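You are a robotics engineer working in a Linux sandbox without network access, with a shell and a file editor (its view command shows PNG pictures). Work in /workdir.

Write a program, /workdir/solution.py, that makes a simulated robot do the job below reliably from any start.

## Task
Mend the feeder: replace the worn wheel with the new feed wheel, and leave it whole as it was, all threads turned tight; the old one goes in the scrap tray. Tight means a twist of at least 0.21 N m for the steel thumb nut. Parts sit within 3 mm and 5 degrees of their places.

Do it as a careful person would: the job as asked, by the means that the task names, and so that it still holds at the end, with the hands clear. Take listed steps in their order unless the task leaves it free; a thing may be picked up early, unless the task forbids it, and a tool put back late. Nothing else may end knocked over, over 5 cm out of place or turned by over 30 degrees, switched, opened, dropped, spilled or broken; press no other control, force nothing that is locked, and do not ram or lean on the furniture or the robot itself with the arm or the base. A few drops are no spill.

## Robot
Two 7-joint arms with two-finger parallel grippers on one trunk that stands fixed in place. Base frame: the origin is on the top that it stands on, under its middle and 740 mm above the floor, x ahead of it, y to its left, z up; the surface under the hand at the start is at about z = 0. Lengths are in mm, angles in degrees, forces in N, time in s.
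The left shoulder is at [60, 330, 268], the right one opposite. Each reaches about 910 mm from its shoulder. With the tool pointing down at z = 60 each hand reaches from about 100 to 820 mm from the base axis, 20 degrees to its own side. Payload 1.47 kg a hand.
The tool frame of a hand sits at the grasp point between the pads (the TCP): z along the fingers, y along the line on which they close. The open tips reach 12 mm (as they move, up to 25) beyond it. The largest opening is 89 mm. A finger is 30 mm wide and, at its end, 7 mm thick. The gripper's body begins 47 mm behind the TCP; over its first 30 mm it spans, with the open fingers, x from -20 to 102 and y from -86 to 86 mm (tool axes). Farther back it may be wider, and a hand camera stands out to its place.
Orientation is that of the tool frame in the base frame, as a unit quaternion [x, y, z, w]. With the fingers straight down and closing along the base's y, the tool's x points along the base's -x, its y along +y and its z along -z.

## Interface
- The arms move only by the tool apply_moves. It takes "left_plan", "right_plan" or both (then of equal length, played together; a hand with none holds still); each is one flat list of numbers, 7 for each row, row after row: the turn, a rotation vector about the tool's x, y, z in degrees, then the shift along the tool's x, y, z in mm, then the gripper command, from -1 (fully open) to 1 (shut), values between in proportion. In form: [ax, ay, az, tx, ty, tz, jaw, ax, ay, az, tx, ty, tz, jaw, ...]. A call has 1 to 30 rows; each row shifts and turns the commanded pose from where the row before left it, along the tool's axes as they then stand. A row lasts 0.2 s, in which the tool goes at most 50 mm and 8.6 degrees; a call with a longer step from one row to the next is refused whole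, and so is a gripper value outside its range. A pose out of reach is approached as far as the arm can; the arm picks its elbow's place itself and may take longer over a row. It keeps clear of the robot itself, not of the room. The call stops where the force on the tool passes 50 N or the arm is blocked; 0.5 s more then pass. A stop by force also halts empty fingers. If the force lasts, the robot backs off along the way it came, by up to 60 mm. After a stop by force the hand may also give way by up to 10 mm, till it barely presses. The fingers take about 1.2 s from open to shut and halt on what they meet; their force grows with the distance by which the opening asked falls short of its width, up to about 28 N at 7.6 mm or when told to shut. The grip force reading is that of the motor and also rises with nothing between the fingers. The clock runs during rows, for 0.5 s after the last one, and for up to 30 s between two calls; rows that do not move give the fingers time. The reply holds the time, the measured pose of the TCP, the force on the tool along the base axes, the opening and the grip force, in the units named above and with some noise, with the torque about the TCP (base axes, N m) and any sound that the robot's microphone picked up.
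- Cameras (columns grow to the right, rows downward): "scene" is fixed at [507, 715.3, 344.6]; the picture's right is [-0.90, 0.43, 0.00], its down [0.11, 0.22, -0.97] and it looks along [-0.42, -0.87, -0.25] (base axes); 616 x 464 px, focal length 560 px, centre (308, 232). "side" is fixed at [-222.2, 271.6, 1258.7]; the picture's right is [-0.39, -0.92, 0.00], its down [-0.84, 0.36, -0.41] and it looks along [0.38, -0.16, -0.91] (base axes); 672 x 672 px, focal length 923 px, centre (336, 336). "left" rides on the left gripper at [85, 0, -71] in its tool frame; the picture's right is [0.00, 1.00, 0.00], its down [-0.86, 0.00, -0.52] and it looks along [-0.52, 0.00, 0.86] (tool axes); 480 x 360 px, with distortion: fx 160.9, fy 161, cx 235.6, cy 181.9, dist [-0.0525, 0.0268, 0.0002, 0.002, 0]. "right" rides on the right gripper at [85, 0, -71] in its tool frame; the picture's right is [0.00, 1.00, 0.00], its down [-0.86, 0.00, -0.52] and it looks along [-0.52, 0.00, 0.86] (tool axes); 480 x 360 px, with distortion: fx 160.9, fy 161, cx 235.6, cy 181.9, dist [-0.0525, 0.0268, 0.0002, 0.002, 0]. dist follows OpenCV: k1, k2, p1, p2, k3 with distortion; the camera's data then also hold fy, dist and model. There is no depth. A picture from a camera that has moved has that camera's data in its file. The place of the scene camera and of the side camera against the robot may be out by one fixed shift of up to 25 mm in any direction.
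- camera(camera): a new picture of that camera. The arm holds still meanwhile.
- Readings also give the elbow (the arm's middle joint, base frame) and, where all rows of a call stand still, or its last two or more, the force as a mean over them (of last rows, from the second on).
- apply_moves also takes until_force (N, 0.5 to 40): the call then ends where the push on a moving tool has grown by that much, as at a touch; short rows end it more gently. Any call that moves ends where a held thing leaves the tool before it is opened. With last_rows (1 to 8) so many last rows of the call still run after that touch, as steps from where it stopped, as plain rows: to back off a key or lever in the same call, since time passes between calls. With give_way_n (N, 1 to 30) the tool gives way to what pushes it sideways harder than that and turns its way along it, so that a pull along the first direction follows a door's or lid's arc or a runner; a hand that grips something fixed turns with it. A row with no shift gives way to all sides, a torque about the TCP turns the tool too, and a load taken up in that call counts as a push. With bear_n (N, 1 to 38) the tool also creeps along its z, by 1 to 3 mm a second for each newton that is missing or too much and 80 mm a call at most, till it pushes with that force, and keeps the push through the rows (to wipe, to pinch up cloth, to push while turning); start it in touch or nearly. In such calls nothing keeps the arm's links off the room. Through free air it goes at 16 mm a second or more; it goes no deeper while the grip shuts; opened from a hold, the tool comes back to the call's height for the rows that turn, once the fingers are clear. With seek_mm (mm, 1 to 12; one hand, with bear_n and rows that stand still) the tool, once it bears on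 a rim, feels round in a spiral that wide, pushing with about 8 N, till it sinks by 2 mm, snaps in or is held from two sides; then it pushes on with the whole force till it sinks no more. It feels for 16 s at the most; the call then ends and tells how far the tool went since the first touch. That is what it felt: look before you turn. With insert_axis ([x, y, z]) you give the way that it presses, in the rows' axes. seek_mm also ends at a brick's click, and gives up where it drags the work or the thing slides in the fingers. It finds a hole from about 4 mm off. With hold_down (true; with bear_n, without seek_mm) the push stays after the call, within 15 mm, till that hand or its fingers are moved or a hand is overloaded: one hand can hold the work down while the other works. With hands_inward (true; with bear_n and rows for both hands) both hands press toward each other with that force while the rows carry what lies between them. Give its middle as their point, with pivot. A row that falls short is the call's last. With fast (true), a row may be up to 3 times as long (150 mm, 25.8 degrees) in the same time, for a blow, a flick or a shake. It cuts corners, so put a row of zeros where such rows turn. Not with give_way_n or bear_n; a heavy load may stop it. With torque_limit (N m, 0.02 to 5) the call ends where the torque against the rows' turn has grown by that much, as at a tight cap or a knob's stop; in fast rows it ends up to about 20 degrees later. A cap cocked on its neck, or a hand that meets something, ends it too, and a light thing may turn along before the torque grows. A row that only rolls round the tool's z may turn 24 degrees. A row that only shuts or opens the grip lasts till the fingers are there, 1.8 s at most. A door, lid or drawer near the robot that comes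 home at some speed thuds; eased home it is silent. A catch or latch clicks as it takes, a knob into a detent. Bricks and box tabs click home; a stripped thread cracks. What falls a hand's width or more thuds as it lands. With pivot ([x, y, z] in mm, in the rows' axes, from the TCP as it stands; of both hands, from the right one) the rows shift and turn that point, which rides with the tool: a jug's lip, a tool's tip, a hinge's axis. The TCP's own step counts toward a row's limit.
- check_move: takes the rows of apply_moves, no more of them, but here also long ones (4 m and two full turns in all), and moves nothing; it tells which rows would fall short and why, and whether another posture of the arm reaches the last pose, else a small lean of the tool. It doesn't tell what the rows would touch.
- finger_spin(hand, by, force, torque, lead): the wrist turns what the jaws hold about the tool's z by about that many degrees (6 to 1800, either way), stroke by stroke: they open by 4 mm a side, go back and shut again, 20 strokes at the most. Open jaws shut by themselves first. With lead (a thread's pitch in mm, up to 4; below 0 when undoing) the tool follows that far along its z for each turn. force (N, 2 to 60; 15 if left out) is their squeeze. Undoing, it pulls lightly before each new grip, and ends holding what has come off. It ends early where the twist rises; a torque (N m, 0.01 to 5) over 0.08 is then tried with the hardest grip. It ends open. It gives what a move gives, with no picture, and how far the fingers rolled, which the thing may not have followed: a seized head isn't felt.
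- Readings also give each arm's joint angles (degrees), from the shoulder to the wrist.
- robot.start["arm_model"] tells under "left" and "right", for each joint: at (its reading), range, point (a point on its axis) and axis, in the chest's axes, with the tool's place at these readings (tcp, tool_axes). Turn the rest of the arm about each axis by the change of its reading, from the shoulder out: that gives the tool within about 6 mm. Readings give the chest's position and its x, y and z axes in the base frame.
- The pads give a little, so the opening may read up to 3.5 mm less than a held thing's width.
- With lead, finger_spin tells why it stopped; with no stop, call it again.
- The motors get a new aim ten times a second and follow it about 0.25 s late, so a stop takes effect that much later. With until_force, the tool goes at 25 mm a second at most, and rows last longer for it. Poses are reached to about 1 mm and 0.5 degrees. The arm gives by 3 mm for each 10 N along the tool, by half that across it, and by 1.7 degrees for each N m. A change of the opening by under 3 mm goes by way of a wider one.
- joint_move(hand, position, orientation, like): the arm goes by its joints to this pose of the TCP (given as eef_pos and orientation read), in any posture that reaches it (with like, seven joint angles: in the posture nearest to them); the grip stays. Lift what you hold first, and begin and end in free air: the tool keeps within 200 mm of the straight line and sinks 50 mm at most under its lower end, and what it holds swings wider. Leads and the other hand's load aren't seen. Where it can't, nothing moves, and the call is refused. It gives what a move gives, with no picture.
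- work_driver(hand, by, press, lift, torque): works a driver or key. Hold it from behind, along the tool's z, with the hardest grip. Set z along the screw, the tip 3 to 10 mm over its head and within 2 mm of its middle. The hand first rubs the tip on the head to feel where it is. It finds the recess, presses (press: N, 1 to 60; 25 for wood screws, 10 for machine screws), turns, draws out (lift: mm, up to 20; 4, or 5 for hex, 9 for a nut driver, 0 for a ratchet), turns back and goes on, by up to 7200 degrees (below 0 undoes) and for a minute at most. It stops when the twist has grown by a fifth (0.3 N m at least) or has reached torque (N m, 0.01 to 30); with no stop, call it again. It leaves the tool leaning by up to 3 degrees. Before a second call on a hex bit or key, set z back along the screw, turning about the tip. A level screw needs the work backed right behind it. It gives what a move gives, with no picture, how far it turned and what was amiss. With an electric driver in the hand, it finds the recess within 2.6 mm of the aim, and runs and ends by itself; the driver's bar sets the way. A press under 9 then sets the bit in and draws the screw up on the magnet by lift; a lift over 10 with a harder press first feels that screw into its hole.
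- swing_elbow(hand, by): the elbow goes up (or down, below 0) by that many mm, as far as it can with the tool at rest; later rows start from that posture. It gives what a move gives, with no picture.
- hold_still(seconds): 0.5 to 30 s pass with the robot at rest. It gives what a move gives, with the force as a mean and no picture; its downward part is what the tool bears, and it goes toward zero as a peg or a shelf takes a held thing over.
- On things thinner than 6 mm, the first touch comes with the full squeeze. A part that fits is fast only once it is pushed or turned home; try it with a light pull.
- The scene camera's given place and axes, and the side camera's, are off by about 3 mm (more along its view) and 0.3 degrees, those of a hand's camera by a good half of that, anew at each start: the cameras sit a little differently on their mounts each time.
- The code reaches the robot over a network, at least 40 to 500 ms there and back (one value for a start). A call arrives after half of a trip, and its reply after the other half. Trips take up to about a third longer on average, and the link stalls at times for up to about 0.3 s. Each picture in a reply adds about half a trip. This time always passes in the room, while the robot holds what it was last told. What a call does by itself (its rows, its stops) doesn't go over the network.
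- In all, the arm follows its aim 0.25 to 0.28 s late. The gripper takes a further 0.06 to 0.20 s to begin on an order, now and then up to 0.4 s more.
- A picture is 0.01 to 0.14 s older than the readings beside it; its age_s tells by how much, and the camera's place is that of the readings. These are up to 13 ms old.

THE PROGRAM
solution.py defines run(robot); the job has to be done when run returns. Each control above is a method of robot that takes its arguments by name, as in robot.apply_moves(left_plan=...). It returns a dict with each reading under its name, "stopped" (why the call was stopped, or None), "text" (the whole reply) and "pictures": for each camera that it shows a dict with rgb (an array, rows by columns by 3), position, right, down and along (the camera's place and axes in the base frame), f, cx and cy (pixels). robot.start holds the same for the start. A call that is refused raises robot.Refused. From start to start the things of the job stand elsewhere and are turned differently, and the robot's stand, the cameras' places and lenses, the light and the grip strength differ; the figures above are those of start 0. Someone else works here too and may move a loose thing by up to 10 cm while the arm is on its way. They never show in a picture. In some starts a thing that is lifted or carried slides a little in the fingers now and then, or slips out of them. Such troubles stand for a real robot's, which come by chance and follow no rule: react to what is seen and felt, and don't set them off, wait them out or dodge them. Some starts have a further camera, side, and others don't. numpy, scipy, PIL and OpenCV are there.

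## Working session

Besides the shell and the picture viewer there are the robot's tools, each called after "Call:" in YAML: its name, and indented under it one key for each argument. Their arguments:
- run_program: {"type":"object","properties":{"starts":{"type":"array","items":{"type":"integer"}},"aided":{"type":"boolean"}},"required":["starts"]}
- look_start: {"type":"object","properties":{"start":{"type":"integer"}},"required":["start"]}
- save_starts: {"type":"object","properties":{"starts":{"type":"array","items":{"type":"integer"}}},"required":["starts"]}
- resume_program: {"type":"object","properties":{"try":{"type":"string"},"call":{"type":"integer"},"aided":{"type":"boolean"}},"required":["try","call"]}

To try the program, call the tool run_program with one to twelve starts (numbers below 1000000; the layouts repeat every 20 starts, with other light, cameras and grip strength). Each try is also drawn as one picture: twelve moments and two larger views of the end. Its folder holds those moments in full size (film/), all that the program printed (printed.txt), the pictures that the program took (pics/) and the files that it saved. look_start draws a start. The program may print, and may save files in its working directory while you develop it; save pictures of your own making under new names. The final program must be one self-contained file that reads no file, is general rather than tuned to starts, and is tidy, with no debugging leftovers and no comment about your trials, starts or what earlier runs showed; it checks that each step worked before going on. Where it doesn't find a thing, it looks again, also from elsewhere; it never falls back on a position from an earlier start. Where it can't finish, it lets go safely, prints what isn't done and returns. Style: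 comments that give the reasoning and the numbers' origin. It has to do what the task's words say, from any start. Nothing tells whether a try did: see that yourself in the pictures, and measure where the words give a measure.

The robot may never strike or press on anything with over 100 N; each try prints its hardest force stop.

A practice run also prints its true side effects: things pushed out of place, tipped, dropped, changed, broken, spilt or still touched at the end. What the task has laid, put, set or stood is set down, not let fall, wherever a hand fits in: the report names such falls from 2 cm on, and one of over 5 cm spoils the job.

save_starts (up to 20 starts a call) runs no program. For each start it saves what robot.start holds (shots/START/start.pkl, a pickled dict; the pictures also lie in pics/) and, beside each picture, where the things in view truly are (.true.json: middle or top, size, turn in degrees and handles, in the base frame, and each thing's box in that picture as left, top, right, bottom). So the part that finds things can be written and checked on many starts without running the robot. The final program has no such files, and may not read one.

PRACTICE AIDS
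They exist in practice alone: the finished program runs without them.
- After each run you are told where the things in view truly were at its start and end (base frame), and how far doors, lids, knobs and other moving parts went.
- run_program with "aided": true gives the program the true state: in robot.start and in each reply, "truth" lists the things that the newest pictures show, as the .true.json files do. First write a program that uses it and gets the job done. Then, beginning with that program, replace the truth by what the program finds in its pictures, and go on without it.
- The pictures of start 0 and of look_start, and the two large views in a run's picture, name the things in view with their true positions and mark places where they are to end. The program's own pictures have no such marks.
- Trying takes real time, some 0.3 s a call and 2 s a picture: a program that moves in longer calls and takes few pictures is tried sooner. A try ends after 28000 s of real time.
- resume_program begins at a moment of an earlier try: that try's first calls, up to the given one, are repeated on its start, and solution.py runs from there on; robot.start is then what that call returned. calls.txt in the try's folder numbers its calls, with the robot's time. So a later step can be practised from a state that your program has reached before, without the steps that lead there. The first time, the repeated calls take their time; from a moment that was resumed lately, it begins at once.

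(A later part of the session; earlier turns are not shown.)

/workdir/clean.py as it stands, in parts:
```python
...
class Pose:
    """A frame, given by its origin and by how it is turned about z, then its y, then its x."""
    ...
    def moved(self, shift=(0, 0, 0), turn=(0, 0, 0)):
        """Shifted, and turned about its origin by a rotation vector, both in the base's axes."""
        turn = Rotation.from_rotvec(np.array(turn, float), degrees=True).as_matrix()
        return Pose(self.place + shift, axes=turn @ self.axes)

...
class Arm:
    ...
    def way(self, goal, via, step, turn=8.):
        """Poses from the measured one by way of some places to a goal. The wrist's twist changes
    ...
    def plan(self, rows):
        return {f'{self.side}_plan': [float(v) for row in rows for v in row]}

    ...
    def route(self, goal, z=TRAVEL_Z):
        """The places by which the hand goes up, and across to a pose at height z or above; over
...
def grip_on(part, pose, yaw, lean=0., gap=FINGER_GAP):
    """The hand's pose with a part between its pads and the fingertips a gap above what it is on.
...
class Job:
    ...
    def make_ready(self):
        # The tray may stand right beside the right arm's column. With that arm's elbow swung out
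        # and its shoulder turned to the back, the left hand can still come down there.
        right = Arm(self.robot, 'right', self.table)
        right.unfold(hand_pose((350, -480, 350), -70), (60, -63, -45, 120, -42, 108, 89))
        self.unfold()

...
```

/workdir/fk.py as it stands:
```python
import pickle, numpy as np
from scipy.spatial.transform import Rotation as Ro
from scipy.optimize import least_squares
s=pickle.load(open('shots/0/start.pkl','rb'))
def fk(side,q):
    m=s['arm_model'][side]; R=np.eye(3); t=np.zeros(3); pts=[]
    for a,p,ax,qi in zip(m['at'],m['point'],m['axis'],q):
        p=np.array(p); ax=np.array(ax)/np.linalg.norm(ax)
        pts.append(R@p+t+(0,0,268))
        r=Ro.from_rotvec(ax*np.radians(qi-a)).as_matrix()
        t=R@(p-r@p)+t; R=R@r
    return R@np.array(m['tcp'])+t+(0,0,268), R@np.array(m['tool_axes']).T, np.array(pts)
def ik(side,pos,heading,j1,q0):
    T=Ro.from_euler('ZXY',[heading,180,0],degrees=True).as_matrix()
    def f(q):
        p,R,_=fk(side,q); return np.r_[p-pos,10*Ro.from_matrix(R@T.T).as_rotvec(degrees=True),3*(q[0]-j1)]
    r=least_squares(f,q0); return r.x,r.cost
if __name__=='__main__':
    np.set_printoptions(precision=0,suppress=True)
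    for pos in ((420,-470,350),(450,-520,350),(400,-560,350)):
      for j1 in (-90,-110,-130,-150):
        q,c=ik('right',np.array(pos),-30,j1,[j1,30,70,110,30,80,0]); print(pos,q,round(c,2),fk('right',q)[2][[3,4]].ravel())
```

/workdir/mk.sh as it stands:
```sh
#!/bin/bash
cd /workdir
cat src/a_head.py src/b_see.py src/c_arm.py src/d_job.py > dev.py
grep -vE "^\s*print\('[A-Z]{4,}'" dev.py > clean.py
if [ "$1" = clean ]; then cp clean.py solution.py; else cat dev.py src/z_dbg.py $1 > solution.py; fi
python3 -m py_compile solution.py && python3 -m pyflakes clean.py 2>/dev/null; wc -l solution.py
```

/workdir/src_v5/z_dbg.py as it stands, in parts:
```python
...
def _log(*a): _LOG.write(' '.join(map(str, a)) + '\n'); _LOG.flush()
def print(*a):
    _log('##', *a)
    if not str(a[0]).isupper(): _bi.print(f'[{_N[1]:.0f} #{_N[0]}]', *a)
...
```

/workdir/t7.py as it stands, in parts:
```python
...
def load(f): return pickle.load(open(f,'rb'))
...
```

```bash
cd /workdir; sed -n 1120,1593p solution.py
```

```text
            hand = grip_on(part, part.pose, yaw, lean)
            yield abs(lean) / 5 + 8 * min(1, misfit(part, hand.inverse() @ part.pose)), hand

    def any_grips(self, part):
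        """The ways to take a part that lies anyhow, down to those with a mere corner of the pads."""
        pose = part.pose
        yaws = (-90, 90) if part.is_cover else self.yaws_round(pose, bearing(pose.axes[:, 2]))
        # With the third gap a finger clears the feeder's foot plate.
        for yaw, lean, gap, aside in product(yaws, (0, -15, -30, 15, 30, 45, LEANS[1]), (2.5, 6, 9.5, 18), (0, -9, 9)):
            hand = grip_on(part, pose, yaw, lean, gap) @ Pose((aside, 0, 0))
            hold = hand.inverse() @ pose
            if bite(part, hold) < 1 or aside and abs(lean) > 15:
                continue
            after = setting_down(part, hold, np.zeros(3), 0) @ hold
            # The pads meet it squarely only when they close across its axis or along it.
            askance = 20 * min(abs(hold.axes[1, 2]), np.hypot(*hold.axes[::2, 2]))
            # A nut that is let go farther from upright than this falls back on its head.
            righting = off_upright(part, after) / 6 + 25 * (off_upright(part, after) > 106) + part.lowest(after) / 4
            tried = sum(apart(hand.place, old.place) < 12 and abs(hand.axes[:, 1] @ old.axes[:, 1]) > .9
                        for old in self.rescues)
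            yield abs(lean) / 30 + 25 / bite(part, hold) + abs(aside) / 4 + askance + righting + 4 * tried, hand

    def parking_places(self, part):
        """The best places on the bare mat with room for a part and the fingers round it."""
        cells, room = self.table.cells, self.table.room(self.pieces())
        reach = apart(cells, self.arm.shoulder)
        # Within 210 mm of its column the arm can't point straight down at the table, and beyond
        # the feeder's motor stands the leaflet.
        good = (room > part.radius + (10 if part.is_cover else 32)) & (reach > 210) & (reach < 560) \
            & (apart(cells, (0, 0)) > 200) & (cells[..., 0] > 60) & (cells[..., 0] < self.feeder.place[0] + 130)
        # The hand has yet to get at the tray and at the new wheel.
        good &= apart(cells, self.tray.place) > 110 + part.radius
        if self.wheel.state == 'loose':
            good &= apart(cells, self.wheel.pose.place) > 75 + part.radius
        cost = apart(cells, self.seat(part).place)
        if part.state == 'askew':
            # It may roll, and it may have to be taken again with the hand leaning either way.
            cost = cost / 8 + np.abs(reach - 400) / 3 - np.minimum(room, 120)
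        cells, cost = (array[::6, ::6][good[::6, ::6]] for array in (cells, cost))
        return at_height(cells[np.argsort(cost)[:30]], 0)

    # ---- picking up and setting down

    def reach_round(self, part, grip):
        """From above, bring the open fingers down round a part."""
        clear = over(grip, grip.z + part.pose(part.points)[:, 2].max() - part.lowest(part.pose) + 5)
        self.arm.settle(clear)
        if not self.arm.feel(grip.z, 7, 3):
            self.arm.settle(grip)
        elif part.state == 'mounted' or self.arm.pose.z > grip.z + 8:
            part.state = 'lost'
            raise Mishap(f'the fingers met something beside the {part.name}')
        else:
            part.state = 'astray'   # it does not lie as it seemed to, but it is between the pads
            self.arm.move(over(self.arm.pose, self.arm.pose.z + 2))

    def squarely_held(self, part):
        # The pads give by up to 3.5 mm, and they sink between a nut's knurls.
        return -4.5 < self.arm.width - part.width < 3

    def close_on(self, part):
        """Shut the fingers on a part, and note how it lies in them."""
        arm = self.arm
        arm.jaws(0)
        if not (arm.width > 8 if part.state == 'astray' else self.squarely_held(part)):
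            part.state = 'lost'
            raise Mishap(f'the fingers did not close on the {part.name}')
        part.hold = arm.pose.inverse() @ part.pose
        # Along the line on which they close, the fingers draw what they grip to their middle.
        part.hold.place[1] -= part.hold(part.solid[-1].mean(0))[1]

    def carry(self, part):
        part.state = 'askew' if part.state == 'astray' else 'held'
        self.arm.load_width = self.arm.width

    def take(self, part, grip, free_z):
        """Grip a part, and lift it gently till its lowest point is at a height where it is free."""
        arm = self.arm
        self.reach_round(part, grip)
        self.close_on(part)
        self.carry(part)
        if arm.feel(grip.z + max(free_z - part.lowest(part.pose), 12), 12, 4):
            arm.feel(grip.z, 4)
            arm.jaws(part.opening)
            part.state = 'lost'
            raise Mishap(f'the {part.name} sticks')

    def still_there(self, part, planned):
        """Look whether a loose part stands where it did; if not, its state tells what to do next."""
        if self.see(part, self.look(), 160):
            return apart(part.pose.place, planned.place) < 9
        part.state = 'lost'
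        self.locate(part)
        if part.state == 'loose' and apart(part.pose.place, planned.place) < 5:
            part.state = 'astray'   # it can't be made out from over its grip, so it is taken unseen
        return False

    def pick_up(self, part):
        """Take a part that stands on the mat. Someone may move it, so it is looked at twice on the
        way, and the hand stays empty if the grip has to be chosen anew."""
        arm, planned = self.arm, part.pose
        grip = self.choose(self.neat_grips(part), part, part.opening)
        if grip is None:
            return self.rescue(part)
        arm.set_opening(part.opening)
        arm.travel(over(grip, TRAVEL_Z))
        if self.still_there(part, planned) and abs(wrap(part.pose.yaw - planned.yaw)) < 6:
            yaw = part.pose.yaw   # from lower down a wheel's bore may be hidden
            arm.move(over(grip, grip.z + 50))
            if self.still_there(part, planned):
                part.pose = Pose(part.pose.place, yaw)
                self.take(part, part.pose @ planned.inverse() @ grip, 0)

    def rescue(self, part):
        """Take a part that has gone astray, and lift it over all that it may lie on or against."""
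        part.state, options = 'astray', list(self.any_grips(part))
        for opening in part.opening, part.width + 5:
            grip = self.choose(options, part, opening)
            if grip is not None:
                self.rescues.append(grip)
                self.arm.set_opening(opening)
                self.arm.travel(over(grip, TRAVEL_Z))
                return self.take(part, grip, 120)
        part.state = 'lost'
        raise Mishap(f'the fingers have no room at the {part.name}')

    def carry_to(self, part, goal):
        """Bring the held part over a pose of the hand. A round part that slips bounces and rolls
        the farther the higher it was, so it goes low where nothing tall is on the way."""
        arm, table = self.arm, self.table
        tall = table.swollen(table.known(self.pieces()), part.radius + 25) > STUD_TOP
        low = part.state == 'held' and not part.is_cover and not tall[table.index(arm.route(goal))].any()
        z = LOW_Z if low else TRAVEL_Z
        arm.travel(over(goal, z), z)

    def carry_over(self, options, part):
        """Bring the held part over the best of some places; returns the hand's pose down there."""
        goal = self.choose(options, part, part.opening)
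        if goal is None:
            raise Mishap(f'the hand has no room to set the {part.name} down')
        self.carry_to(part, goal)
        return goal

    def set_down(self, part, goal):
        """From above, lower the held part till it bears, and let go."""
        arm, doubt = self.arm, 10 if part.state == 'held' else 22
        # Something may have been put there meanwhile, so the last 32 mm, more than the tray's
        # height, are felt for.
        arm.move(over(goal, goal.z + 32))
        if not arm.feel(goal.z - doubt, 3.5, 2.5) or arm.pose.z > goal.z + doubt:
            self.table.bare &= apart(self.table.cells, goal(part.hold.place)) > part.radius
            raise Mishap(f'the {part.name} did not come to bear where it should')
        part.pose = arm.pose @ part.hold
        arm.jaws(part.opening)
        part.state = 'loose' if part.state == 'held' else 'lost'
        arm.rise()

    def park(self, part):
        """Set the held part down on a free piece of the mat, as upright as the hand can lean it."""
        options = []
        for (rank, place), twist in product(enumerate(self.parking_places(part)), range(-90, 91, 45)):
            hand = setting_down(part, part.hold, place, self.arm.outward(place) + twist)
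            # The cover goes on only when held one way round, so the wrist has to allow that grip.
            next_twist = wrap((hand @ part.hold).yaw - 90 - self.arm.outward(place))
            options.append((rank / 6 + 10 * (part.is_cover and abs(next_twist) > 100), hand))
        self.set_down(part, self.carry_over(options, part))
        if part.state == 'loose' and not self.see(part, self.look(), 60):
            part.state = 'lost'

    def bring(self, part, wanted):
        """Take a part from state to state till it is as wanted."""
        next_step = {'mounted': self.unscrew if part.is_nut else self.lift_off, 'loose': self.pick_up,
                     'astray': self.rescue, 'held': self.park, 'askew': self.park, 'lost': self.locate}
        for _ in range(20):
            if wanted():
                return
            if part.state == 'astray' or self.arm.tangled and not self.in_hand():
                self.unfold()
            next_step[part.state](part)
        raise Mishap(f'the {part.name} cannot be got to lie as it has to')

    # ---- taking the feeder apart

    def working_grip(self, part, pose):
        """The grip on the feeder: across the cover's handle, or along the wire at the shaft."""
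        yaws = (-90,) if part.is_cover else (self.feeder.yaw, self.feeder.yaw + 180)
        return min((grip_on(part, pose, yaw) for yaw in yaws), key=lambda hand: abs(self.arm.twist(hand)))

    def lift_off(self, part):
        grip = self.working_grip(part, part.pose)
        self.arm.set_opening(part.opening)
        self.arm.travel(over(grip, TRAVEL_Z))
        self.take(part, grip, STUD_TOP + 3)

    def grip_nut(self, nut, twist):
        """Take a new grip on a nut on its stud, with the wrist at this twist."""
        arm = self.arm
        grip = grip_on(nut, nut.pose, arm.outward(nut.pose.place))
        if np.linalg.norm(arm.pose.place - grip.place) > 8:
            arm.set_opening(nut.opening)
            arm.travel(over(grip, TRAVEL_Z))
            self.reach_round(nut, grip)
        arm.jaws(nut.width + 8)
        # Close by its column the wrist may not get all the way round, which only shortens the stroke.
        arm.play(arm.roll(arm.twist(arm.pose) - twist))
        arm.settle(grip_on(nut, nut.pose, arm.pose.yaw))
        self.close_on(nut)

    def count_turns(self, nut, turns):
        nut.turns = np.clip(turns, 0, THREAD_TURNS + .5)
        nut.pose = self.seat(nut).moved((0, 0, THREAD_PITCH * nut.turns))

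    def stroke(self, nut, direction):
        """Turn a nut by one swing of the wrist, down for direction 1 and up for -1. The fingers
        stay shut. Returns whether it went stiff."""
        arm = self.arm
        self.grip_nut(nut, WRIST_SWING * direction)
        start = arm.twist(arm.pose)
        swing = start + WRIST_SWING * direction
        # A free nut takes next to no twist, and the reading's noise is 0.03 N m.
        stiff = arm.play(arm.roll(swing, sink=THREAD_PITCH * swing / 360), torque_limit=.15)
        self.count_turns(nut, nut.turns + (arm.twist(arm.pose) - start) / 360)
        return bool(stiff)

    def unscrew(self, nut):
        arm = self.arm
        for _ in range(24):
            if self.stroke(nut, -1):
                # The pads slide over its knurls till they meet one squarely, which breaks it loose.
                arm.play(arm.roll(arm.twist(arm.pose) - WRIST_SWING, 12))
            # Near the thread's end a light pull after each stroke tells when it is off.
            if nut.turns > THREAD_TURNS - 1.6 and not arm.feel(arm.pose.z + 6, 3.5, 1) and self.squarely_held(nut):
                return self.carry(nut)
        raise Mishap(f'the {nut.name} does not come off')

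    def take_off(self, part):
        self.bring(part, lambda: part.state == 'loose')

    def in_tray(self, pose):
        return np.all(np.abs(self.tray.inverse()(pose.place)) < (*np.array(TRAY_SIZE) / 2 - 10, TRAY_RIM + 10))

    def lay_in_tray(self, part):
        """Set the held part down in the tray, which may have been moved since it was last seen."""
        for _ in range(5):
            planned = self.tray
            shifts, yaws = ((0, 0), (0, 20), (0, -20), (12, 0), (-12, 0)), planned.yaw + np.arange(0, 360, 30)
            options = [(np.hypot(*shift) / 12, setting_down(part, part.hold, planned((*shift, TRAY_FLOOR)), yaw))
                       for shift, yaw in product(shifts, yaws)]
            goal = self.carry_over(options, part)
            self.arm.rise()
            if not self.see_tray(self.look()):
                self.find_tray()
            if apart(self.tray.place, planned.place) < 8 and abs(wrap(self.tray.yaw - planned.yaw, 180)) < 8:
                self.carry_to(part, goal)
                return self.set_down(part, goal)
        raise Mishap('the tray is not where it was seen')

    def scrap(self, part):
        try:
            self.bring(part, lambda: part.state == 'held' or part.state == 'loose' and self.in_tray(part.pose))
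        except Mishap:
            # Having fallen into a corner of the tray, it leaves no room for the fingers and may stay.
            if not self.in_hand() and self.in_tray(part.pose):
                return
            raise
        if self.in_hand():
            self.lay_in_tray(part)
        view = self.look()
        if not self.see_tray(view):
            self.find_tray()
        if not any(map(self.in_tray, spot_round(view, part, TRAY_FLOOR, part.pose.place, 60))):
            part.state = 'lost'
            self.locate(part)
            if not self.in_tray(part.pose):
                raise Mishap('the worn wheel does not lie in the tray')

    # ---- putting it together

    def fetch(self, part):
        """Get a part into the hand, held as it has to go on the feeder."""
        self.bring(part, lambda: part.state == 'held' and misfit(part, part.hold) < 1)

    def measure_in_hand(self, part):
        """See how the wheel or the cover lies in the fingers, since it may have slid on the way."""
        view = self.look()
        pose, found, _ = fit_edges([view], part, self.arm.pose @ part.hold, (3, 3, 3, 4, 4, 3 * part.is_cover))
        hold = self.arm.pose.inverse() @ (by_its_bore(view, part, pose) if part.is_wheel else pose)
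        if found < .45 or misfit(part, hold) > 1:
            raise Mishap(f'the {part.name} has shifted in the fingers')
        part.hold = hold

    def lower_to_pin(self, part, yaw, pin_top):
        """From above, bring the held part over its seat, with its underside 3 mm over the pin."""
        goal = hand_pose((0, 0, 0), yaw).putting(part.hold.place, at_height(self.seat(part).place, pin_top + 3))
        self.arm.settle(over(goal, goal.z + 10))
        if not self.arm.feel(goal.z, 4):
            self.arm.settle(goal)

    def sits(self, part):
        """Whether a part is seen on its seat rather than above it, from one side or another."""
        arm, seat = self.arm, self.seat(part)
        # A round part on its pin can be off only in height.
        doubt = (2, 2, 3, 2, 2, 2) if part.is_cover else (.3, .3, 5, 0, 0, 0)
        for twist in arm.twist(arm.pose), -60, 60:
            arm.travel(hand_pose(at_height(arm.pose.place, TRAVEL_Z), arm.outward(seat.place) + twist))
            view = self.look()
            pose, found, _ = max((fit_edges([view], part, seat.moved((0, 0, up)), doubt) for up in (0, 9, 18)),
                                 key=lambda fit: fit[1])
            # A miss leaves the cover at least 3 mm high, the wheel 17 and the collar 21.
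            if found > .15 and pose.z - seat.z < (1.8 if part.is_cover else 3 if part.is_nut else 10):
                return True
        return False

    def put_on(self, part):
        arm, seat = self.arm, self.seat(part)
        self.fetch(part)
        grip = self.working_grip(part, seat)
        self.carry_to(part, grip)
        yaw = grip.yaw
        if part is not self.collar:
            self.measure_in_hand(part)
            yaw += wrap(seat.yaw - (grip @ part.hold).yaw, part.period)
        self.lower_to_pin(part, yaw, STUD_TOP if part.is_cover else SHAFT_TOP)
        home = seat.z + part.hold.z
        # A miss leaves the wheel on the hex, the collar on the shaft, and the cover on a stud or,
        # only 3 mm high, on a shaft. In the last case the studs already guide it.
        for _ in range(4):
            arm.feel(home - 6, 4)
            high = arm.pose.z - home
            if high < (1.8 if part.is_cover else 8):
                break
            arm.seek(4 if high > 6 else 1.5)
        if arm.pose.z - home > 8:
            raise Mishap(f'the {part.name} does not go on')
        arm.jaws(part.opening)
        part.state, part.pose = 'mounted', seat
        if not self.sits(part):
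            part.state = 'lost'
            raise Mishap(f'the {part.name} does not sit')

    def start_thread(self, nut):
        """Set a nut on its stud and turn it till the thread has caught."""
        arm, stud = self.arm, self.seat(nut).place
        self.fetch(nut)
        yaw = arm.outward(stud) + 180 - WRIST_SWING   # with half a turn ahead
        self.carry_to(nut, hand_pose(stud, yaw))
        for _ in range(3):
            self.lower_to_pin(nut, yaw, STUD_TOP)
            # The nut goes over the stud's tip by only a millimetre; lower down it is beside the stud.
            if not arm.feel(STUD_TOP - 5 + nut.hold.z, 3.5, 1):
                break
            arm.seek(4)
            arm.play(arm.roll(180), bear_n=3)
            if arm.feel(arm.pose.z + 5, 3.5, 1):
                nut.state, arm.load_width = 'mounted', None
                return self.count_turns(nut, THREAD_TURNS - .5)
            arm.move(over(arm.pose, arm.pose.z + 10))
            arm.play(arm.roll(-180))
        raise Mishap(f'the {nut.name} does not catch on its thread')

    def screw_on(self, nut):
        if nut.state != 'mounted':
            self.start_thread(nut)
        for _ in range(16):
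            # It may drag for a moment on the way; it is down only when the turns are made as well.
            if self.stroke(nut, 1) and nut.turns < 1.5:
                break
        self.count_turns(nut, 0)
        self.arm.jaws(nut.opening)
        if not self.sits(nut):
            nut.state = 'lost'
            raise Mishap(f'the {nut.name} does not run down to the cover')

    def tighten(self, nut):
        """Roll the shut fingers on in small steps till the nut has borne enough.

        Friction alone gives about 0.1 N m; the twist peaks for some 20 degrees in every 45, where
        the pads climb a knurl. Readings are noisy, so four in a row are averaged.
        """
        arm, twists = self.arm, []
        if nut.state != 'mounted':
            self.screw_on(nut)
        self.grip_nut(nut, WRIST_SWING / 2)
        for step in range(45):
            arm.play(arm.roll(3.5))
            twists.append(arm.read('wrist_torque')[2])
            borne = np.convolve(twists, np.ones(4) / 4).max()
            if step >= 26 and borne > TIGHT + .04:
                break
        arm.jaws(nut.opening)
        arm.rise()
        if borne < TIGHT + .02:
            raise Mishap(f'the {nut.name} bore only {borne:.2f} N m')

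    # ---- the whole

    def unfold(self):
        # With the elbow up and the wrist unwound, the left arm reaches the whole table.
        self.arm.unfold(hand_pose((290, 100, 350), 0), (45, -30, 0, 130, 0, 80, 45))

    def make_ready(self):
        # The tray may stand right beside the right arm's column. With that arm's elbow swung out
        # and its shoulder turned to the back, the left hand can still come down there.
        right = Arm(self.robot, 'right', self.table)
        right.unfold(hand_pose((350, -480, 350), -70), (60, -63, -45, 120, -42, 108, 89))
        self.unfold()

    def in_hand(self):
        return next((part for part in self.parts if part.state in ('held', 'askew')), None)

    def recover(self):
        """After a mishap, learn whether the hand still holds its part, and get back into free air."""
        arm, part = self.arm, self.in_hand()
        first_mishap = part and part.state == 'held'
        if part:
            arm.jaws(0)
            if arm.width > 5:
                part.state, arm.load_width = 'askew', arm.width
            else:
                part.state, part.pose = 'lost', arm.pose @ part.hold
        elif arm.jaw > .99:
            arm.jaws(min(arm.width + 12, 89))
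        if arm.pose.z < TRAVEL_Z - 5 and arm.feel(TRAVEL_Z, 12, 5) and arm.load_width:
            arm.jaws(part.opening)   # the part is caught on its pin
            part.state, part.pose = 'lost', arm.pose @ part.hold
        # A move may have fallen short because of the posture that the arm had worked itself into.
        # Unfolding takes the hand high up, so with a part in it that is left for a second mishap.
        if not (first_mishap and self.in_hand()):
            with suppress(self.robot.Refused):
                self.unfold()

    def let_go(self):
        """Set down what is held, on a free place or else right below the hand."""
        arm, part = self.arm, self.in_hand()
        if part and not self.attempt(partial(self.park, part), 2) and self.in_hand():
            arm.load_width = None
            arm.feel(20, 4, 5)
            arm.jaws(part.opening)
            part.state = 'lost'
        arm.rise()

    def steps(self):
        yield 'get the arms ready', self.make_ready
        yield 'find the feeder, the new wheel and the tray', self.survey
        for verb, step, parts in (('take off', self.take_off, (*self.nuts, self.cover, self.collar)),
                                  ('scrap', self.scrap, (self.worn,)),
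                                  ('put on', self.put_on, (self.wheel, self.collar, self.cover)),
                                  ('screw on', self.screw_on, self.nuts),
                                  ('tighten', self.tighten, self.nuts)):
            for part in parts:
                yield f'{verb} the {part.name}', partial(step, part)

    def attempt(self, step, tries):
        for again in range(tries):
            try:
                if again:
                    self.recover()
                step()
                return True
            except (Mishap, self.robot.Refused) as trouble:
                print(f'Trouble: {trouble}.')
        return False


def run(robot):
    job = Job(robot)
    steps = list(job.steps())
    for number, (_, step) in enumerate(steps):
        if not job.attempt(step, 10):
            job.attempt(job.recover, 1)
            job.attempt(job.let_go, 2)
            print('Not done: ' + '; '.join(name for name, _ in steps[number:]) + '.')
            return
    print('The feeder is mended.')
```

```bash
cd /workdir; cat z1.py; python3 z1.py 2>&1 | tail -100; ls runs | tail -40
```

```text
import glob,re,ast,numpy as np,collections
# where slipped parts truly came to rest (aided logs)
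rows=[]
for f in sorted(glob.glob('runs/0[0-9]*/log.txt')):
    L=open(f).read().split('\n'); pend=None; feeder=None; drop=''; last=''
    for l in L:
        if ' PIC ' in l and '[(' in l and feeder is None:
            try: T=ast.literal_eval(l[l.index('[('):])
            except Exception: continue
            c=[t for t in T if t[0]==' cover' and t[3]>90]
            if c: feeder=np.array(c[0][1:3])
        if l.startswith('## DROP'): drop='inj'
        if 'slipped in the fingers' in l:
            pend=last
        m=re.match(r'\d+ \[[\d.]+\] (\S+) \[([^\]]*)\]',l)
        if m: last=(m[1],m[2])
        m=re.match(r'## LOCATE ([a-z ]*?) \[([-0-9. ]*)\] (-?\d+) \S+ ([0-9.]+)$',l)
        if pend and m and float(m[4])>.4 and feeder is not None:
            p=np.array(m[2].split(),float); rows.append((f[5:-8],m[1][-6:],p,p[:2]-feeder,int(m[3]),drop,pend)); pend=None; drop=''
for kind in 'mb nut','collar',' wheel','cover':
    R=[r for r in rows if r[1]==kind]; print(kind,len(R),'natural',sum(r[5]=='' for r in R))
    for r in R:
        if r[5]=='' or kind=='mb nut': print('  ',r[0],r[5],'%d,%d,%d t%d f(%d,%d)%s%s'%(*r[2],r[4],*r[3],' COL' if np.hypot(*(r[2][:2]-(60,330)))<130 else '',' MAST' if np.hypot(*(r[2][:2]-(20,0)))<120 else ''),'from',r[6][1],r[6][0].split('>')[0])
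mb nut 29 natural 11
   025_start60 inj 319,134,9 t90 f(126,4) from 199.1, -41.3, 170.4 take_off
   025_start63 inj 189,-45,5 t180 f(46,-175) from 229.7, -25.0, 169.7 take_off
   025_start63 inj 190,-94,11 t0 f(47,-224) from 246.4, -83.1, 170.4 screw_on
   025_start71 inj 54,101,5 t180 f(-288,21) MAST from 259.9, 42.0, 169.5 take_off
   025_start71  185,179,11 t0 f(-157,99) from 172.4, 58.5, 169.4 take_off
   025_start71 inj 226,-28,11 t0 f(-116,-108) from 271.4, 119.2, 169.4 take_off
   025_start73 inj 132,-23,11 t0 f(-60,-153) MAST from 193.0, -20.4, 169.4 take_off
   025_start73 inj 262,177,26 t101 f(69,47) from 175.1, 117.3, 170.2 take_off
   025_start74 inj 306,416,11 t0 f(13,186) from 320.1, 422.8, 45.8 take_off
   025_start76 inj 98,265,11 t0 f(-244,85) COL from 262.4, 126.4, 170.9 take_off
   025_start76 inj -37,64,5 t180 f(-380,-115) MAST from 257.7, 209.3, 170.2 take_off
   025_start77 inj 371,256,12 t90 f(28,126) from 350.2, 289.4, 35.7 take_off
   025_start77  485,102,13 t50 f(142,-27) from 350.2, -42.4, 169.8 screw_on
   026_start80 inj 176,199,102 t180 f(-16,69) from 162.3, 202.5, 136.7 screw_on
   026_start91 inj 94,400,5 t180 f(-248,320) COL from 309.8, 197.1, 136.3 screw_on
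   027_start100  202,-56,11 t0 f(9,-186) from 201.0, -39.6, 59.0 take_off
   027_start100  106,255,12 t90 f(-86,125) COL from 273.8, 304.7, 108.5 take_off
   027_start101  159,72,12 t90 f(-133,-107) from 259.8, 5.4, 136.7 take_off
   027_start104  251,319,5 t180 f(-41,189) from 275.9, 305.7, 137.2 screw_on
   027_start104  465,296,13 t50 f(172,166) from 338.0, 299.6, 170.0 screw_on
   027_start111  248,-40,13 t50 f(-94,-120) from 219.8, 18.6, 136.4 take_off
   029_start114  175,50,5 t180 f(-117,-179) from 305.7, 63.6, 137.2 screw_on
   033_start130 inj 245,302,13 t50 f(-47,122) from 275.0, 381.5, 136.8 screw_on
   033_start130  480,564,5 t180 f(187,384) from 342.4, 455.6, 170.8 screw_on
   033_start131 inj 470,-96,12 t90 f(127,-176) from 313.9, 8.9, 134.3 screw_on
   033_start132 inj 336,33,13 t50 f(93,-146) from 321.6, 19.3, 136.6 screw_on
   033_start133 inj 156,2,12 t90 f(-36,-127) from 182.3, 30.2, 137.3 screw_on
   033_start133 inj 231,446,11 t0 f(38,316) from 273.6, 318.9, 137.0 screw_on
   035_start203  112,57,106 t1 f(-30,-72) MAST from 119.8, 58.3, 137.3 take_off
collar 21 natural 1
   026_start96  319,180,74 t0 f(-23,0) from 319.9, 179.8, 137.2 take_off
 wheel 30 natural 9
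   025_start71  465,225,15 t19 f(122,145) from 476.6, 225.1, 127.9 put_on
   025_start71  489,257,15 t19 f(146,177) from 493.8, 265.9, 135.3 put_on
   025_start71  491,264,9 t0 f(148,184) from 493.3, 273.8, 80.7 put_on
   025_start76  315,12,9 t0 f(-27,-167) from 303.3, -93.3, 169.6 scrap
   026_start94  389,56,9 t0 f(96,-173) from 331.8, 165.0, 164.4 put_on
   027_start103  183,-45,9 t0 f(40,-175) from 177.4, 50.2, 138.0 put_on
   027_start106  199,-42,9 t0 f(-43,-222) from 196.8, -24.5, 137.4 scrap
   027_start108  320,79,57 t0 f(-22,0) from 320.7, 79.3, 119.3 scrap
   029_start113  202,-48,18 t163 f(9,-178) from 209.7, -25.1, 137.6 put_on
cover 24 natural 7
   025_start71  343,79,85 t0 f(0,0) from 347.5, 79.0, 147.5 take_off
   026_start80  257,447,2 t0 f(64,317) from 246.5, 442.1, 170.8 put_on
   027_start102  227,461,2 t0 f(34,331) from 226.5, 462.0, 170.5 put_on
   027_start102  227,457,2 t0 f(34,327) from 227.1, 463.6, 170.2 put_on
   027_start108  397,353,2 t0 f(54,273) from 394.8, 355.6, 167.6 put_on
   029_start115  378,375,2 t0 f(85,245) from 376.8, 378.6, 170.8 put_on
   029_start115  377,379,2 t0 f(84,249) from 379.0, 379.6, 161.3 put_on
029_start118
029_start119
029_start120
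029_start122
029_start123
029_start126
030_start100
031_start100
032_start114
033_start130
033_start131
033_start132
033_start133
033_start134
033_start135
033_start136
033_start137
034_start200
034_start201
034_start202
034_start203
034_start204
034_start205
034_start206
034_start207
034_start208
034_start209
034_start210
034_start211
035_start203
035_start205
035_start206
035_start226
036_start206
037_start206
038_start206
039_start8
040_start210
041_start210
042_start8
```

```bash
cd /workdir; cat src/z_dbg.py; cat src/z_drop.py; cat ed.py; cat lg.sh
```

```text
# ---- development wrapper
import pickle as _pk, sys as _sys, builtins as _bi, traceback as _tb
_LOG = open('log.txt', 'w')
_N = [0, 0., 0]
def _log(*a): _LOG.write(' '.join(map(str, a)) + '\n'); _LOG.flush()
def print(*a):
    _log('##', *a)
    if not str(a[0]).isupper(): _bi.print(f'[{_N[1]:.0f} #{_N[0]}]', *a)
def _where():
    f = _sys._getframe(2); n = []
    while f:
        if f.f_code.co_name not in ('play', '<lambda>', 'attempt', 'run', '_run', '<module>', '<genexpr>', 'call', '<listcomp>', 'bring') and f.f_globals is globals(): n.append(f.f_code.co_name)
        f = f.f_back
    return '>'.join(n[::-1])
class _Spy:
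    def __init__(s, r): s.r = r; s.start = r.start; s.Refused = r.Refused; s.last = r.start
    def __getattr__(s, name):
        def call(**kw):
            _N[0] += 1
            try: r = getattr(s.r, name)(**kw)
            except s.r.Refused as e:
                _log(_N[0], _where(), name, 'REFUSED', e); raise
            if name == 'camera':
                _N[2] += 1
                r2 = dict(r); l = s.last
                r2['pose'] = (np.array(l['left_eef_pos']), Rotation.from_quat(l['left_orientation']).as_matrix(), l['left_gripper_width']); r2['mount'] = _JOB[0].mount; r2['where'] = _where()
                _p = lambda q: q and (q.place, q.axes); r2['feeder'] = _p(_JOB[0].feeder); r2['tray'] = _p(_JOB[0].tray); r2['parts'] = [(p.state, _p(p.pose)) for p in _JOB[0].parts]
                _pk.dump(r2, open('p%03d.pkl' % _N[2], 'wb'))
                _log(_N[0], _where(), 'PIC', _N[2], [(t['name'][-6:], *map(int, t['centre']), int(t['yaw']), t['tilt']) for t in r.get('truth', []) if 'centre' in t and t['name'] not in ('leaflet', 'pinch roller')])
            elif name == 'check_move':
                if 'fall short' in r['text']: _log(_N[0], _where(), 'CHK', r['text'][26:110].replace('\n', ' '))
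            else:
                s.last = r; _N[1] = r['time_s']; h = 'right' if 'right_plan' in kw or kw.get('hand') == 'right' else 'left'
                R = Rotation.from_quat(r[h + '_orientation']).as_matrix()
                extra = {k: r[k] for k in r if not k.startswith(('left_', 'right_', 'chest', 'left j', 'right j')) and k not in ('stopped', 'text', 'time_s', 'pictures', 'truth', 'arm_model', 'stops so far', 'head pan, tilt')}
                _log(_N[0], f"[{r['time_s']:.1f}]", _where(), r[h + '_eef_pos'], 'h%.1f' % (bearing(R[:2, 1]) + 90), 'tl', (R[:2, 2] * 57.3).round(1), 'F', r[h + '_wrist_force'], 'Tz', r[h + '_wrist_torque'][2], 'w', r[h + '_gripper_width'], 'g', r[h + '_grasp_force'], 'J', ','.join('%.0f' % j for j in r[h + '_joint angles']), ('STOP ' + r['stopped'][11:130]) if r['stopped'] else '', extra or '')
            return r
        return call
_JOB = []
_init = Job.__init__
def _init2(self, robot): _init(self, robot); _JOB.append(self)
Job.__init__ = _init2
_run = run
def run(robot):
    np.set_printoptions(precision=2, suppress=True, linewidth=250)
    try: _run(_Spy(robot))
    except Exception:
        _log(_tb.format_exc()); raise
    finally:
        j = _JOB[0]; _pk.dump(dict(bare=j.table.bare, mount=j.mount), open('end.pkl', 'wb'))


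# ---- slips on purpose
import random as _r
_rng = _r.Random()
_CHANCE = .5
_S = dict(z=None, wait=None, left={})
_carry, _play = Job.carry, Arm.play
def _carry2(job, part):
    _carry(job, part)
    key = part.name, job.worn.placed and job.worn.pose.z > 20
    _S['z'] = None
    if part.state == 'held' and key not in _S['left']:
        _S['left'][key] = 1
        if _rng.random() < _CHANCE: _S.update(z=job.arm.pose.z + _rng.uniform(25, 40), wait=_rng.choice([0, 1, 2, 3, 4, 6, 8, 11, 14]), part=part)
Job.carry = _carry2
def _play2(arm, rows, **guard):
    if _S['z'] is not None and arm.load_width:
        pose = arm.pose
        for k, row in enumerate(rows[:26]):
            pose = pose @ Pose(row[3:6], axes=Rotation.from_rotvec(row[:3], degrees=True).as_matrix())
            if pose.z > _S['z']: _S['z'] = -100
            if _S['z'] == -100:
                _S['wait'] -= 1
                if _S['wait'] < 0:
                    _S['z'] = None
                    rows = [list(r) for r in rows[:k + 6]]
                    rows += [[0] * 6 + [1.] for _ in range(k + 9 - len(rows))]
                    for r in rows[k:k + 3]: r[6] = 1 - 2 * (arm.load_width + 8) / 89
                    print('DROP', _S['part'].name, _JOB[0].feeder.inverse()(pose.place))
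                    _play(arm, rows)
                    raise Mishap('the part slipped in the fingers')
    return _play(arm, rows, **guard)
Arm.play = _play2
class Ed:
    def __init__(s,f): s.f='/workdir/src/'+f; s.s=open(s.f).read()
    def __enter__(s): return s
    def __call__(s,a,b):
        assert s.s.count(a)==1,(s.s.count(a),a)
        s.s=s.s.replace(a,b)
    def between(s,a,b,new):
        i=s.s.index(a); j=s.s.index(b,i); s.s=s.s[:i]+new+s.s[j:]
    def __exit__(s,t,*a):
        if t is None: open(s.f,'w').write(s.s)
#!/bin/bash
# lg.sh run from to
awk -v a=$2 -v b=$3 '{ if ($1+0>0) n=$1+0; if (n>=a && n<=b) print }' runs/$1/log.txt | sed -E 's/the force on the tool changed.*/touch/; s/; the commanded pose.*//; s/^([0-9]+ (\[[0-9.]+\] )?)([a-z_]+>)*([a-z_]+>[a-z_]+>[a-z_]+)/\1\4/; s/\{.stopped in.*//; s/np.float64//g; s/ Tz [-0-9.]+//; s/ g [-0-9.]+//; s/.left hand out of reach, approached as far as the arm can.: //' | cut -c1-${4:-200}
```

```bash
cd /workdir; ls -lt v | head -30; cat v/p.py; ls runs/042_start8 runs/039_start8; cat runs/039_start8/printed.txt | head -80
```

```text
total 15180
-rw-r--r-- 1 agent agent    1216 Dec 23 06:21 p.py
-rw-r--r-- 1 agent agent   22583 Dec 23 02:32 t.txt
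-rw-r--r-- 1 agent agent    1496 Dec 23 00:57 cv2.txt
-rw-r--r-- 1 agent agent    7489 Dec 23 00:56 n2.txt
-rw-r--r-- 1 agent agent    3560 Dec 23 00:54 w2.txt
-rw-r--r-- 1 agent agent    3146 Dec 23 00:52 c2.txt
-rw-r--r-- 1 agent agent   35498 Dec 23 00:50 cases2.pkl
-rw-r--r-- 1 agent agent 1566455 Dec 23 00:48 a.png
-rw-r--r-- 1 agent agent 1165088 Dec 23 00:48 b.png
-rw-r--r-- 1 agent agent    5921 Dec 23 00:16 o1.txt
-rw-r--r-- 1 agent agent    6958 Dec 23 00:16 o2.txt
-rw-r--r-- 1 agent agent    2483 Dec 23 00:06 o3.txt
-rw-r--r-- 1 agent agent    2271 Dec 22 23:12 nut.txt
-rw-r--r-- 1 agent agent    1604 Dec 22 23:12 collar.txt
-rw-r--r-- 1 agent agent   26250 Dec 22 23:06 cases.pkl
-rw-r--r-- 1 agent agent   58195 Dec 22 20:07 sol_dev_prev.py
-rw-r--r-- 1 agent agent  763290 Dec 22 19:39 walls.png
-rw-r--r-- 1 agent agent 1211632 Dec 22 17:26 m3.png
-rw-r--r-- 1 agent agent 3515911 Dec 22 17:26 m2.png
-rw-r--r-- 1 agent agent 3578167 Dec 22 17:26 m1.png
-rw-r--r-- 1 agent agent 3526526 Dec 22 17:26 m0.png


def _run(robot):
    job = Job(robot); nut = job.nuts[0]
    left = job.arm; right = Arm(robot, 'right', job.table)
    left.unfold(hand_pose((250, 600, 400), 70), (-20, -30, 0, 130, 0, 80, 0))
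    right.reading = left.reading
    right.unfold(hand_pose((290, 50, 350), 60), (90, -10, 0, 110, 0, 80, 0))
    print(right.read('joint angles'), left.read('joint angles'))
    for b in -90, -55, 0, 60:
        for off in 0, 30, -30:
            res = []
            for lean in 15, 30, 45, 58:
                best = None
                for d in 100, 92, 85, 79, 73:
                    pose = Pose([*(np.array((60, 330)) + d * np.array([np.cos(np.radians(b)), np.sin(np.radians(b))])), 0])
                    goal = grip_on(nut, pose, b + 180 + off, lean, 2.5)
                    pre = goal @ Pose((0, 0, -120))
                    text = robot.check_move(**right.plan(right.rows([right.pose, pre, goal])))['text']
                    if 'fall short' in text and 'another posture' not in text:
                        _log(b, off, lean, d, text[:300]); break
                    best = f"{d}{'*' * ('fall short' in text)}"
                res.append((lean, best))
            print('bearing', b, 'off', off, res)
runs/039_start8:
calls.txt
end.pkl
film
film.png
log.txt
pics
printed.txt
solution.py

runs/042_start8:
calls.txt
end.pkl
film
film.png
log.txt
pics
printed.txt
solution.py
[24 #15] no (162, 252) 0 the left arm did not get to [163. 252. 118.]: it fell short [162.7 251.5 138.1] [ 17. -92.  21. 181.  21.  92. -21.]
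[24 #16] left hand would fall short: row 1 (row 1: the arm would meet the robot's body; short by 20.0 mm and 0.0 degrees; another posture of the arm reaches the last pose)
[36 #25] no (162, 252) 1 the left arm did not get to [162. 252. 118.]: it fell short [162.1 252.3 140.5] [ 20. -92.  18. 181.  18.  91. -18.]
[36 #26] left hand would fall short: row 1 (row 1: the arm would meet the robot's body; short by 22.0 mm and 0.0 degrees; another posture of the arm reaches the last pose)
[44 #32] no (162, 302) 0 the left arm did not get to [162. 302. 170.]: it fell short [163.1 301.5 233. ] [ 40. -89. -11. 165. -11. 104.  22.]
[44 #33] left hand would fall short: row 1 (row 1: the arm would meet the robot's body; short by 114.0 mm and 0.0 degrees; no clear posture reaches the last pose from here; it does with the tool turned by [-7.0, 13.0, 0.0] degrees about the base axes)
[52 #39] no (162, 302) 1 the left arm did not get to [162. 302. 170.]: it fell short [160.3 302.5 233.8] [ 40. -90. -11. 165. -11. 104.  22.]
[52 #40] left hand would fall short: row 1 (row 1: the arm would meet the robot's body; short by 115.0 mm and 0.0 degrees; no clear posture reaches the last pose from here; it does with the tool turned by [-7.0, 13.0, 0.0] degrees about the base axes)
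[75 #53] ok (212, 302) 0 [(120, np.float64(0.5)), (-121, np.float64(0.7)), (84, np.float64(1.0)), (-120, np.float64(1.2))] [  59. -103.  -53.  178.  -53.  104.  -74.]
[100 #66] ok (212, 302) 1 [(121, np.float64(1.9)), (-121, np.float64(1.0)), (81, np.float64(1.0)), (-121, np.float64(1.0))] [  61. -103.  -52.  177.  -53.  105.  -73.]
[125 #79] ok (162, 8) 0 [(121, np.float64(1.6)), (-121, np.float64(1.9)), (121, np.float64(0.9)), (-121, np.float64(1.6))] [  80.  -16.   -8.  153.   -3.   43. -118.]
[152 #93] ok (162, 8) 1 [(120, np.float64(1.7)), (-121, np.float64(1.7)), (121, np.float64(1.3)), (-121, np.float64(1.6))] [  25.  -22.   49.  152.   24.   46. -139.]
[180 #108] ok (112, 152) 0 [(120, np.float64(1.3)), (-121, np.float64(0.7)), (121, np.float64(1.2)), (-121, np.float64(1.4))] [  92.  -63.  -24.  178.  -23.   65. -103.]
[208 #122] ok (112, 152) 1 [(120, np.float64(0.6)), (-121, np.float64(0.9)), (121, np.float64(0.8)), (-121, np.float64(1.1))] [  88.  -62.  -19.  178.  -18.   64. -107.]
[230 #134] ok (112, 202) 0 [(64, np.float64(3.1)), (-60, np.float64(3.1)), (64, np.float64(3.4)), (-60, np.float64(2.8))] [ 110. -106.  -47.  180.  -47.  106.  -17.]
[253 #148] ok (112, 202) 1 [(66, np.float64(1.3)), (-62, np.float64(1.1)), (65, np.float64(1.8)), (-61, np.float64(1.5))] [ 110. -105.  -47.  180.  -47.  105.  -18.]
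```

```bash
cd /workdir; python3 - <<'E'
import pickle,glob
s=pickle.load(open(sorted(glob.glob('shots/*/start.pkl'))[0],'rb'))
for k,v in s['arm_model']['left'].items(): print(k,v)
E
cat fk4.py | head -80
```

```text
at [64.29, -45.77, -25.19, 125.29, -17.91, 97.25, -136.18]
range [[-175.0, 175.0], [-116.0, 118.0], [-175.0, 175.0], [-3.0, 181.0], [-175.0, 175.0], [-95.0, 178.0], [-175.0, 175.0]]
point [[60.0, 330.0, 0.0], [60.0, 330.0, 0.0], [-31.1, 519.2, 204.4], [3.4, 499.0, 238.5], [258.5, 287.5, 354.9], [258.5, 287.5, 354.9], [313.3, 234.9, 257.9]]
axis [[0.0, 0.0, -1.0], [0.901, 0.4338, 0.0], [0.3109, -0.6456, -0.6976], [0.6865, 0.6601, -0.3049], [-0.7161, 0.6865, -0.1262], [0.692, 0.7219, 0.0001], [-0.0001, 0.0, 1.0]]
slides [False, False, False, False, False, False, False]
tcp [313.3, 234.9, 108.1]
tool_axes [[-1.0, -0.0005, -0.0001], [-0.0005, 1.0, 0.0], [0.0001, 0.0, -1.0]]
from fk import *
import fk as F
np.set_printoptions(precision=0,suppress=True,linewidth=200)
for pos in ((330,-520,350),(300,-560,350),(350,-480,350)):
  for j1 in (60,75,90,100):
        q,c=ik('right',np.array(pos),-70,j1,[j1,-55,-70,120,-40,100,30]); print(pos,q,round(c,2),F.fk('right',q)[2][[2,3,4]].ravel())
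for n in range(20):
    t=pickle.load(open(f'shots/{n}/start.pkl','rb')); print(n,t['right_joint angles'],t['left_joint angles'])
```

```bash
cd /workdir; cat > v/p.py <<'E'


def _run(robot):
    job = Job(robot); nut = job.nuts[0]
    job.make_ready()
    arm = job.arm
    for b in -90, -55, 0, 60, 110:
        u = np.array([np.cos(np.radians(b)), np.sin(np.radians(b))])
        for twist in 170, -170, 150, -150:
            res = []
            for lean in 30, 45, 58:
                best = None
                for d in 100, 85, 79, 73:
                    pose = Pose([*(np.array((60, 330)) + d * u), 0])
                    goal = grip_on(nut, pose, b + twist, lean, 2.5)
                    pre = goal.moved((*(u * 130), 150))
                    rows = arm.rows(arm.way(pre, arm.route(pre), 80., 25.) + [goal.moved((*(u * 30), 35)), goal])
                    text = robot.check_move(**arm.plan(rows))['text']
                    if 'fall short' in text:
                        _log(b, twist, lean, d, len(rows), text[:300]); break
                    best = d
                res.append((lean, best))
            print('bearing', b, 'twist', twist, res)
E
./mk.sh v/p.py
```

```text
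1673 solution.py
```

Call:
run_program:
  starts: [8]

```text
start 8: the program ran to its end; ended at 26 s after 122 calls; force stops 0; side effects: none; picture: runs/043_start8/film.png
truly, at the start (base frame, mm): feeder cover middle [343.0, 80.0, 98.0], turned -90.0 degrees; feed wheel middle [183.0, 1.0, 9.0], turned -23.0 degrees; pinch roller middle [373.0, 80.0, 57.0], turned -90.0 degrees; steel thumb nut middle [312.0, 152.0, 97.0], turned -90.0 degrees; steel thumb nut middle [312.0, 8.0, 97.0], turned -90.0 degrees; worn wheel middle [320.0, 80.0, 57.0], turned -90.0 degrees; scrap tray top [178.0, -112.0, 4.0], turned 179.0 degrees; leaflet middle [595.0, 55.0, 133.0], turned -83.0 degrees; scrap tray middle [178.0, -112.0, 14.0], turned 179.0 degrees
truly, at the end (base frame, mm): feeder cover middle [343.0, 80.0, 98.0], turned -90.0 degrees; feed wheel middle [183.0, 1.0, 9.0], turned -23.0 degrees; pinch roller middle [373.0, 80.0, 57.0], turned -90.0 degrees; steel thumb nut middle [312.0, 152.0, 97.0], turned -90.0 degrees; steel thumb nut middle [312.0, 8.0, 97.0], turned -90.0 degrees; worn wheel middle [320.0, 80.0, 57.0], turned -90.0 degrees; scrap tray top [178.0, -112.0, 4.0], turned 179.0 degrees; leaflet middle [595.0, 55.0, 133.0], turned -83.0 degrees; scrap tray middle [178.0, -112.0, 14.0], turned 179.0 degrees
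[13 #11] bearing -90 twist 170 [(30, None), (45, 85), (58, None)]
[13 #20] bearing -90 twist -170 [(30, None), (45, 79), (58, 73)]
[13 #23] bearing -90 twist 150 [(30, None), (45, None), (58, None)]
[13 #28] bearing -90 twist -150 [(30, None), (45, 100), (58, 100)]
[13 #37] bearing -55 twist 170 [(30, None), (45, 79), (58, 73)]
[13 #43] bearing -55 twist -170 [(30, None), (45, 100), (58, 85)]
[13 #50] bearing -55 twist 150 [(30, None), (45, 100), (58, 79)]
[13 #54] bearing -55 twist -150 [(30, None), (45, None), (58, 100)]
[13 #60] bearing 0 twist 170 [(30, None), (45, 100), (58, 85)]
[13 #66] bearing 0 twist -170 [(30, None), (45, 100), (58, 85)]
[13 #70] bearing 0 twist 150 [(30, None), (45, None), (58, 100)]
[13 #73] bearing 0 twist -150 [(30, None), (45, None), (58, None)]
[13 #79] bearing 60 twist 170 [(30, None), (45, 100), (58, 85)]
[13 #87] bearing 60 twist -170 [(30, None), (45, 85), (58, 73)]
[13 #91] bearing 60 twist 150 [(30, None), (45, None), (58, 100)]
[13 #99] bearing 60 twist -150 [(30, None), (45, 85), (58, 79)]
[13 #108] bearing 110 twist 170 [(30, None), (45, 79), (58, 73)]
[13 #114] bearing 110 twist -170 [(30, None), (45, 100), (58, 85)]
[13 #119] bearing 110 twist 150 [(30, None), (45, 100), (58, 100)]
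[13 #122] bearing 110 twist -150 [(30, None), (45, None), (58, None)]
```

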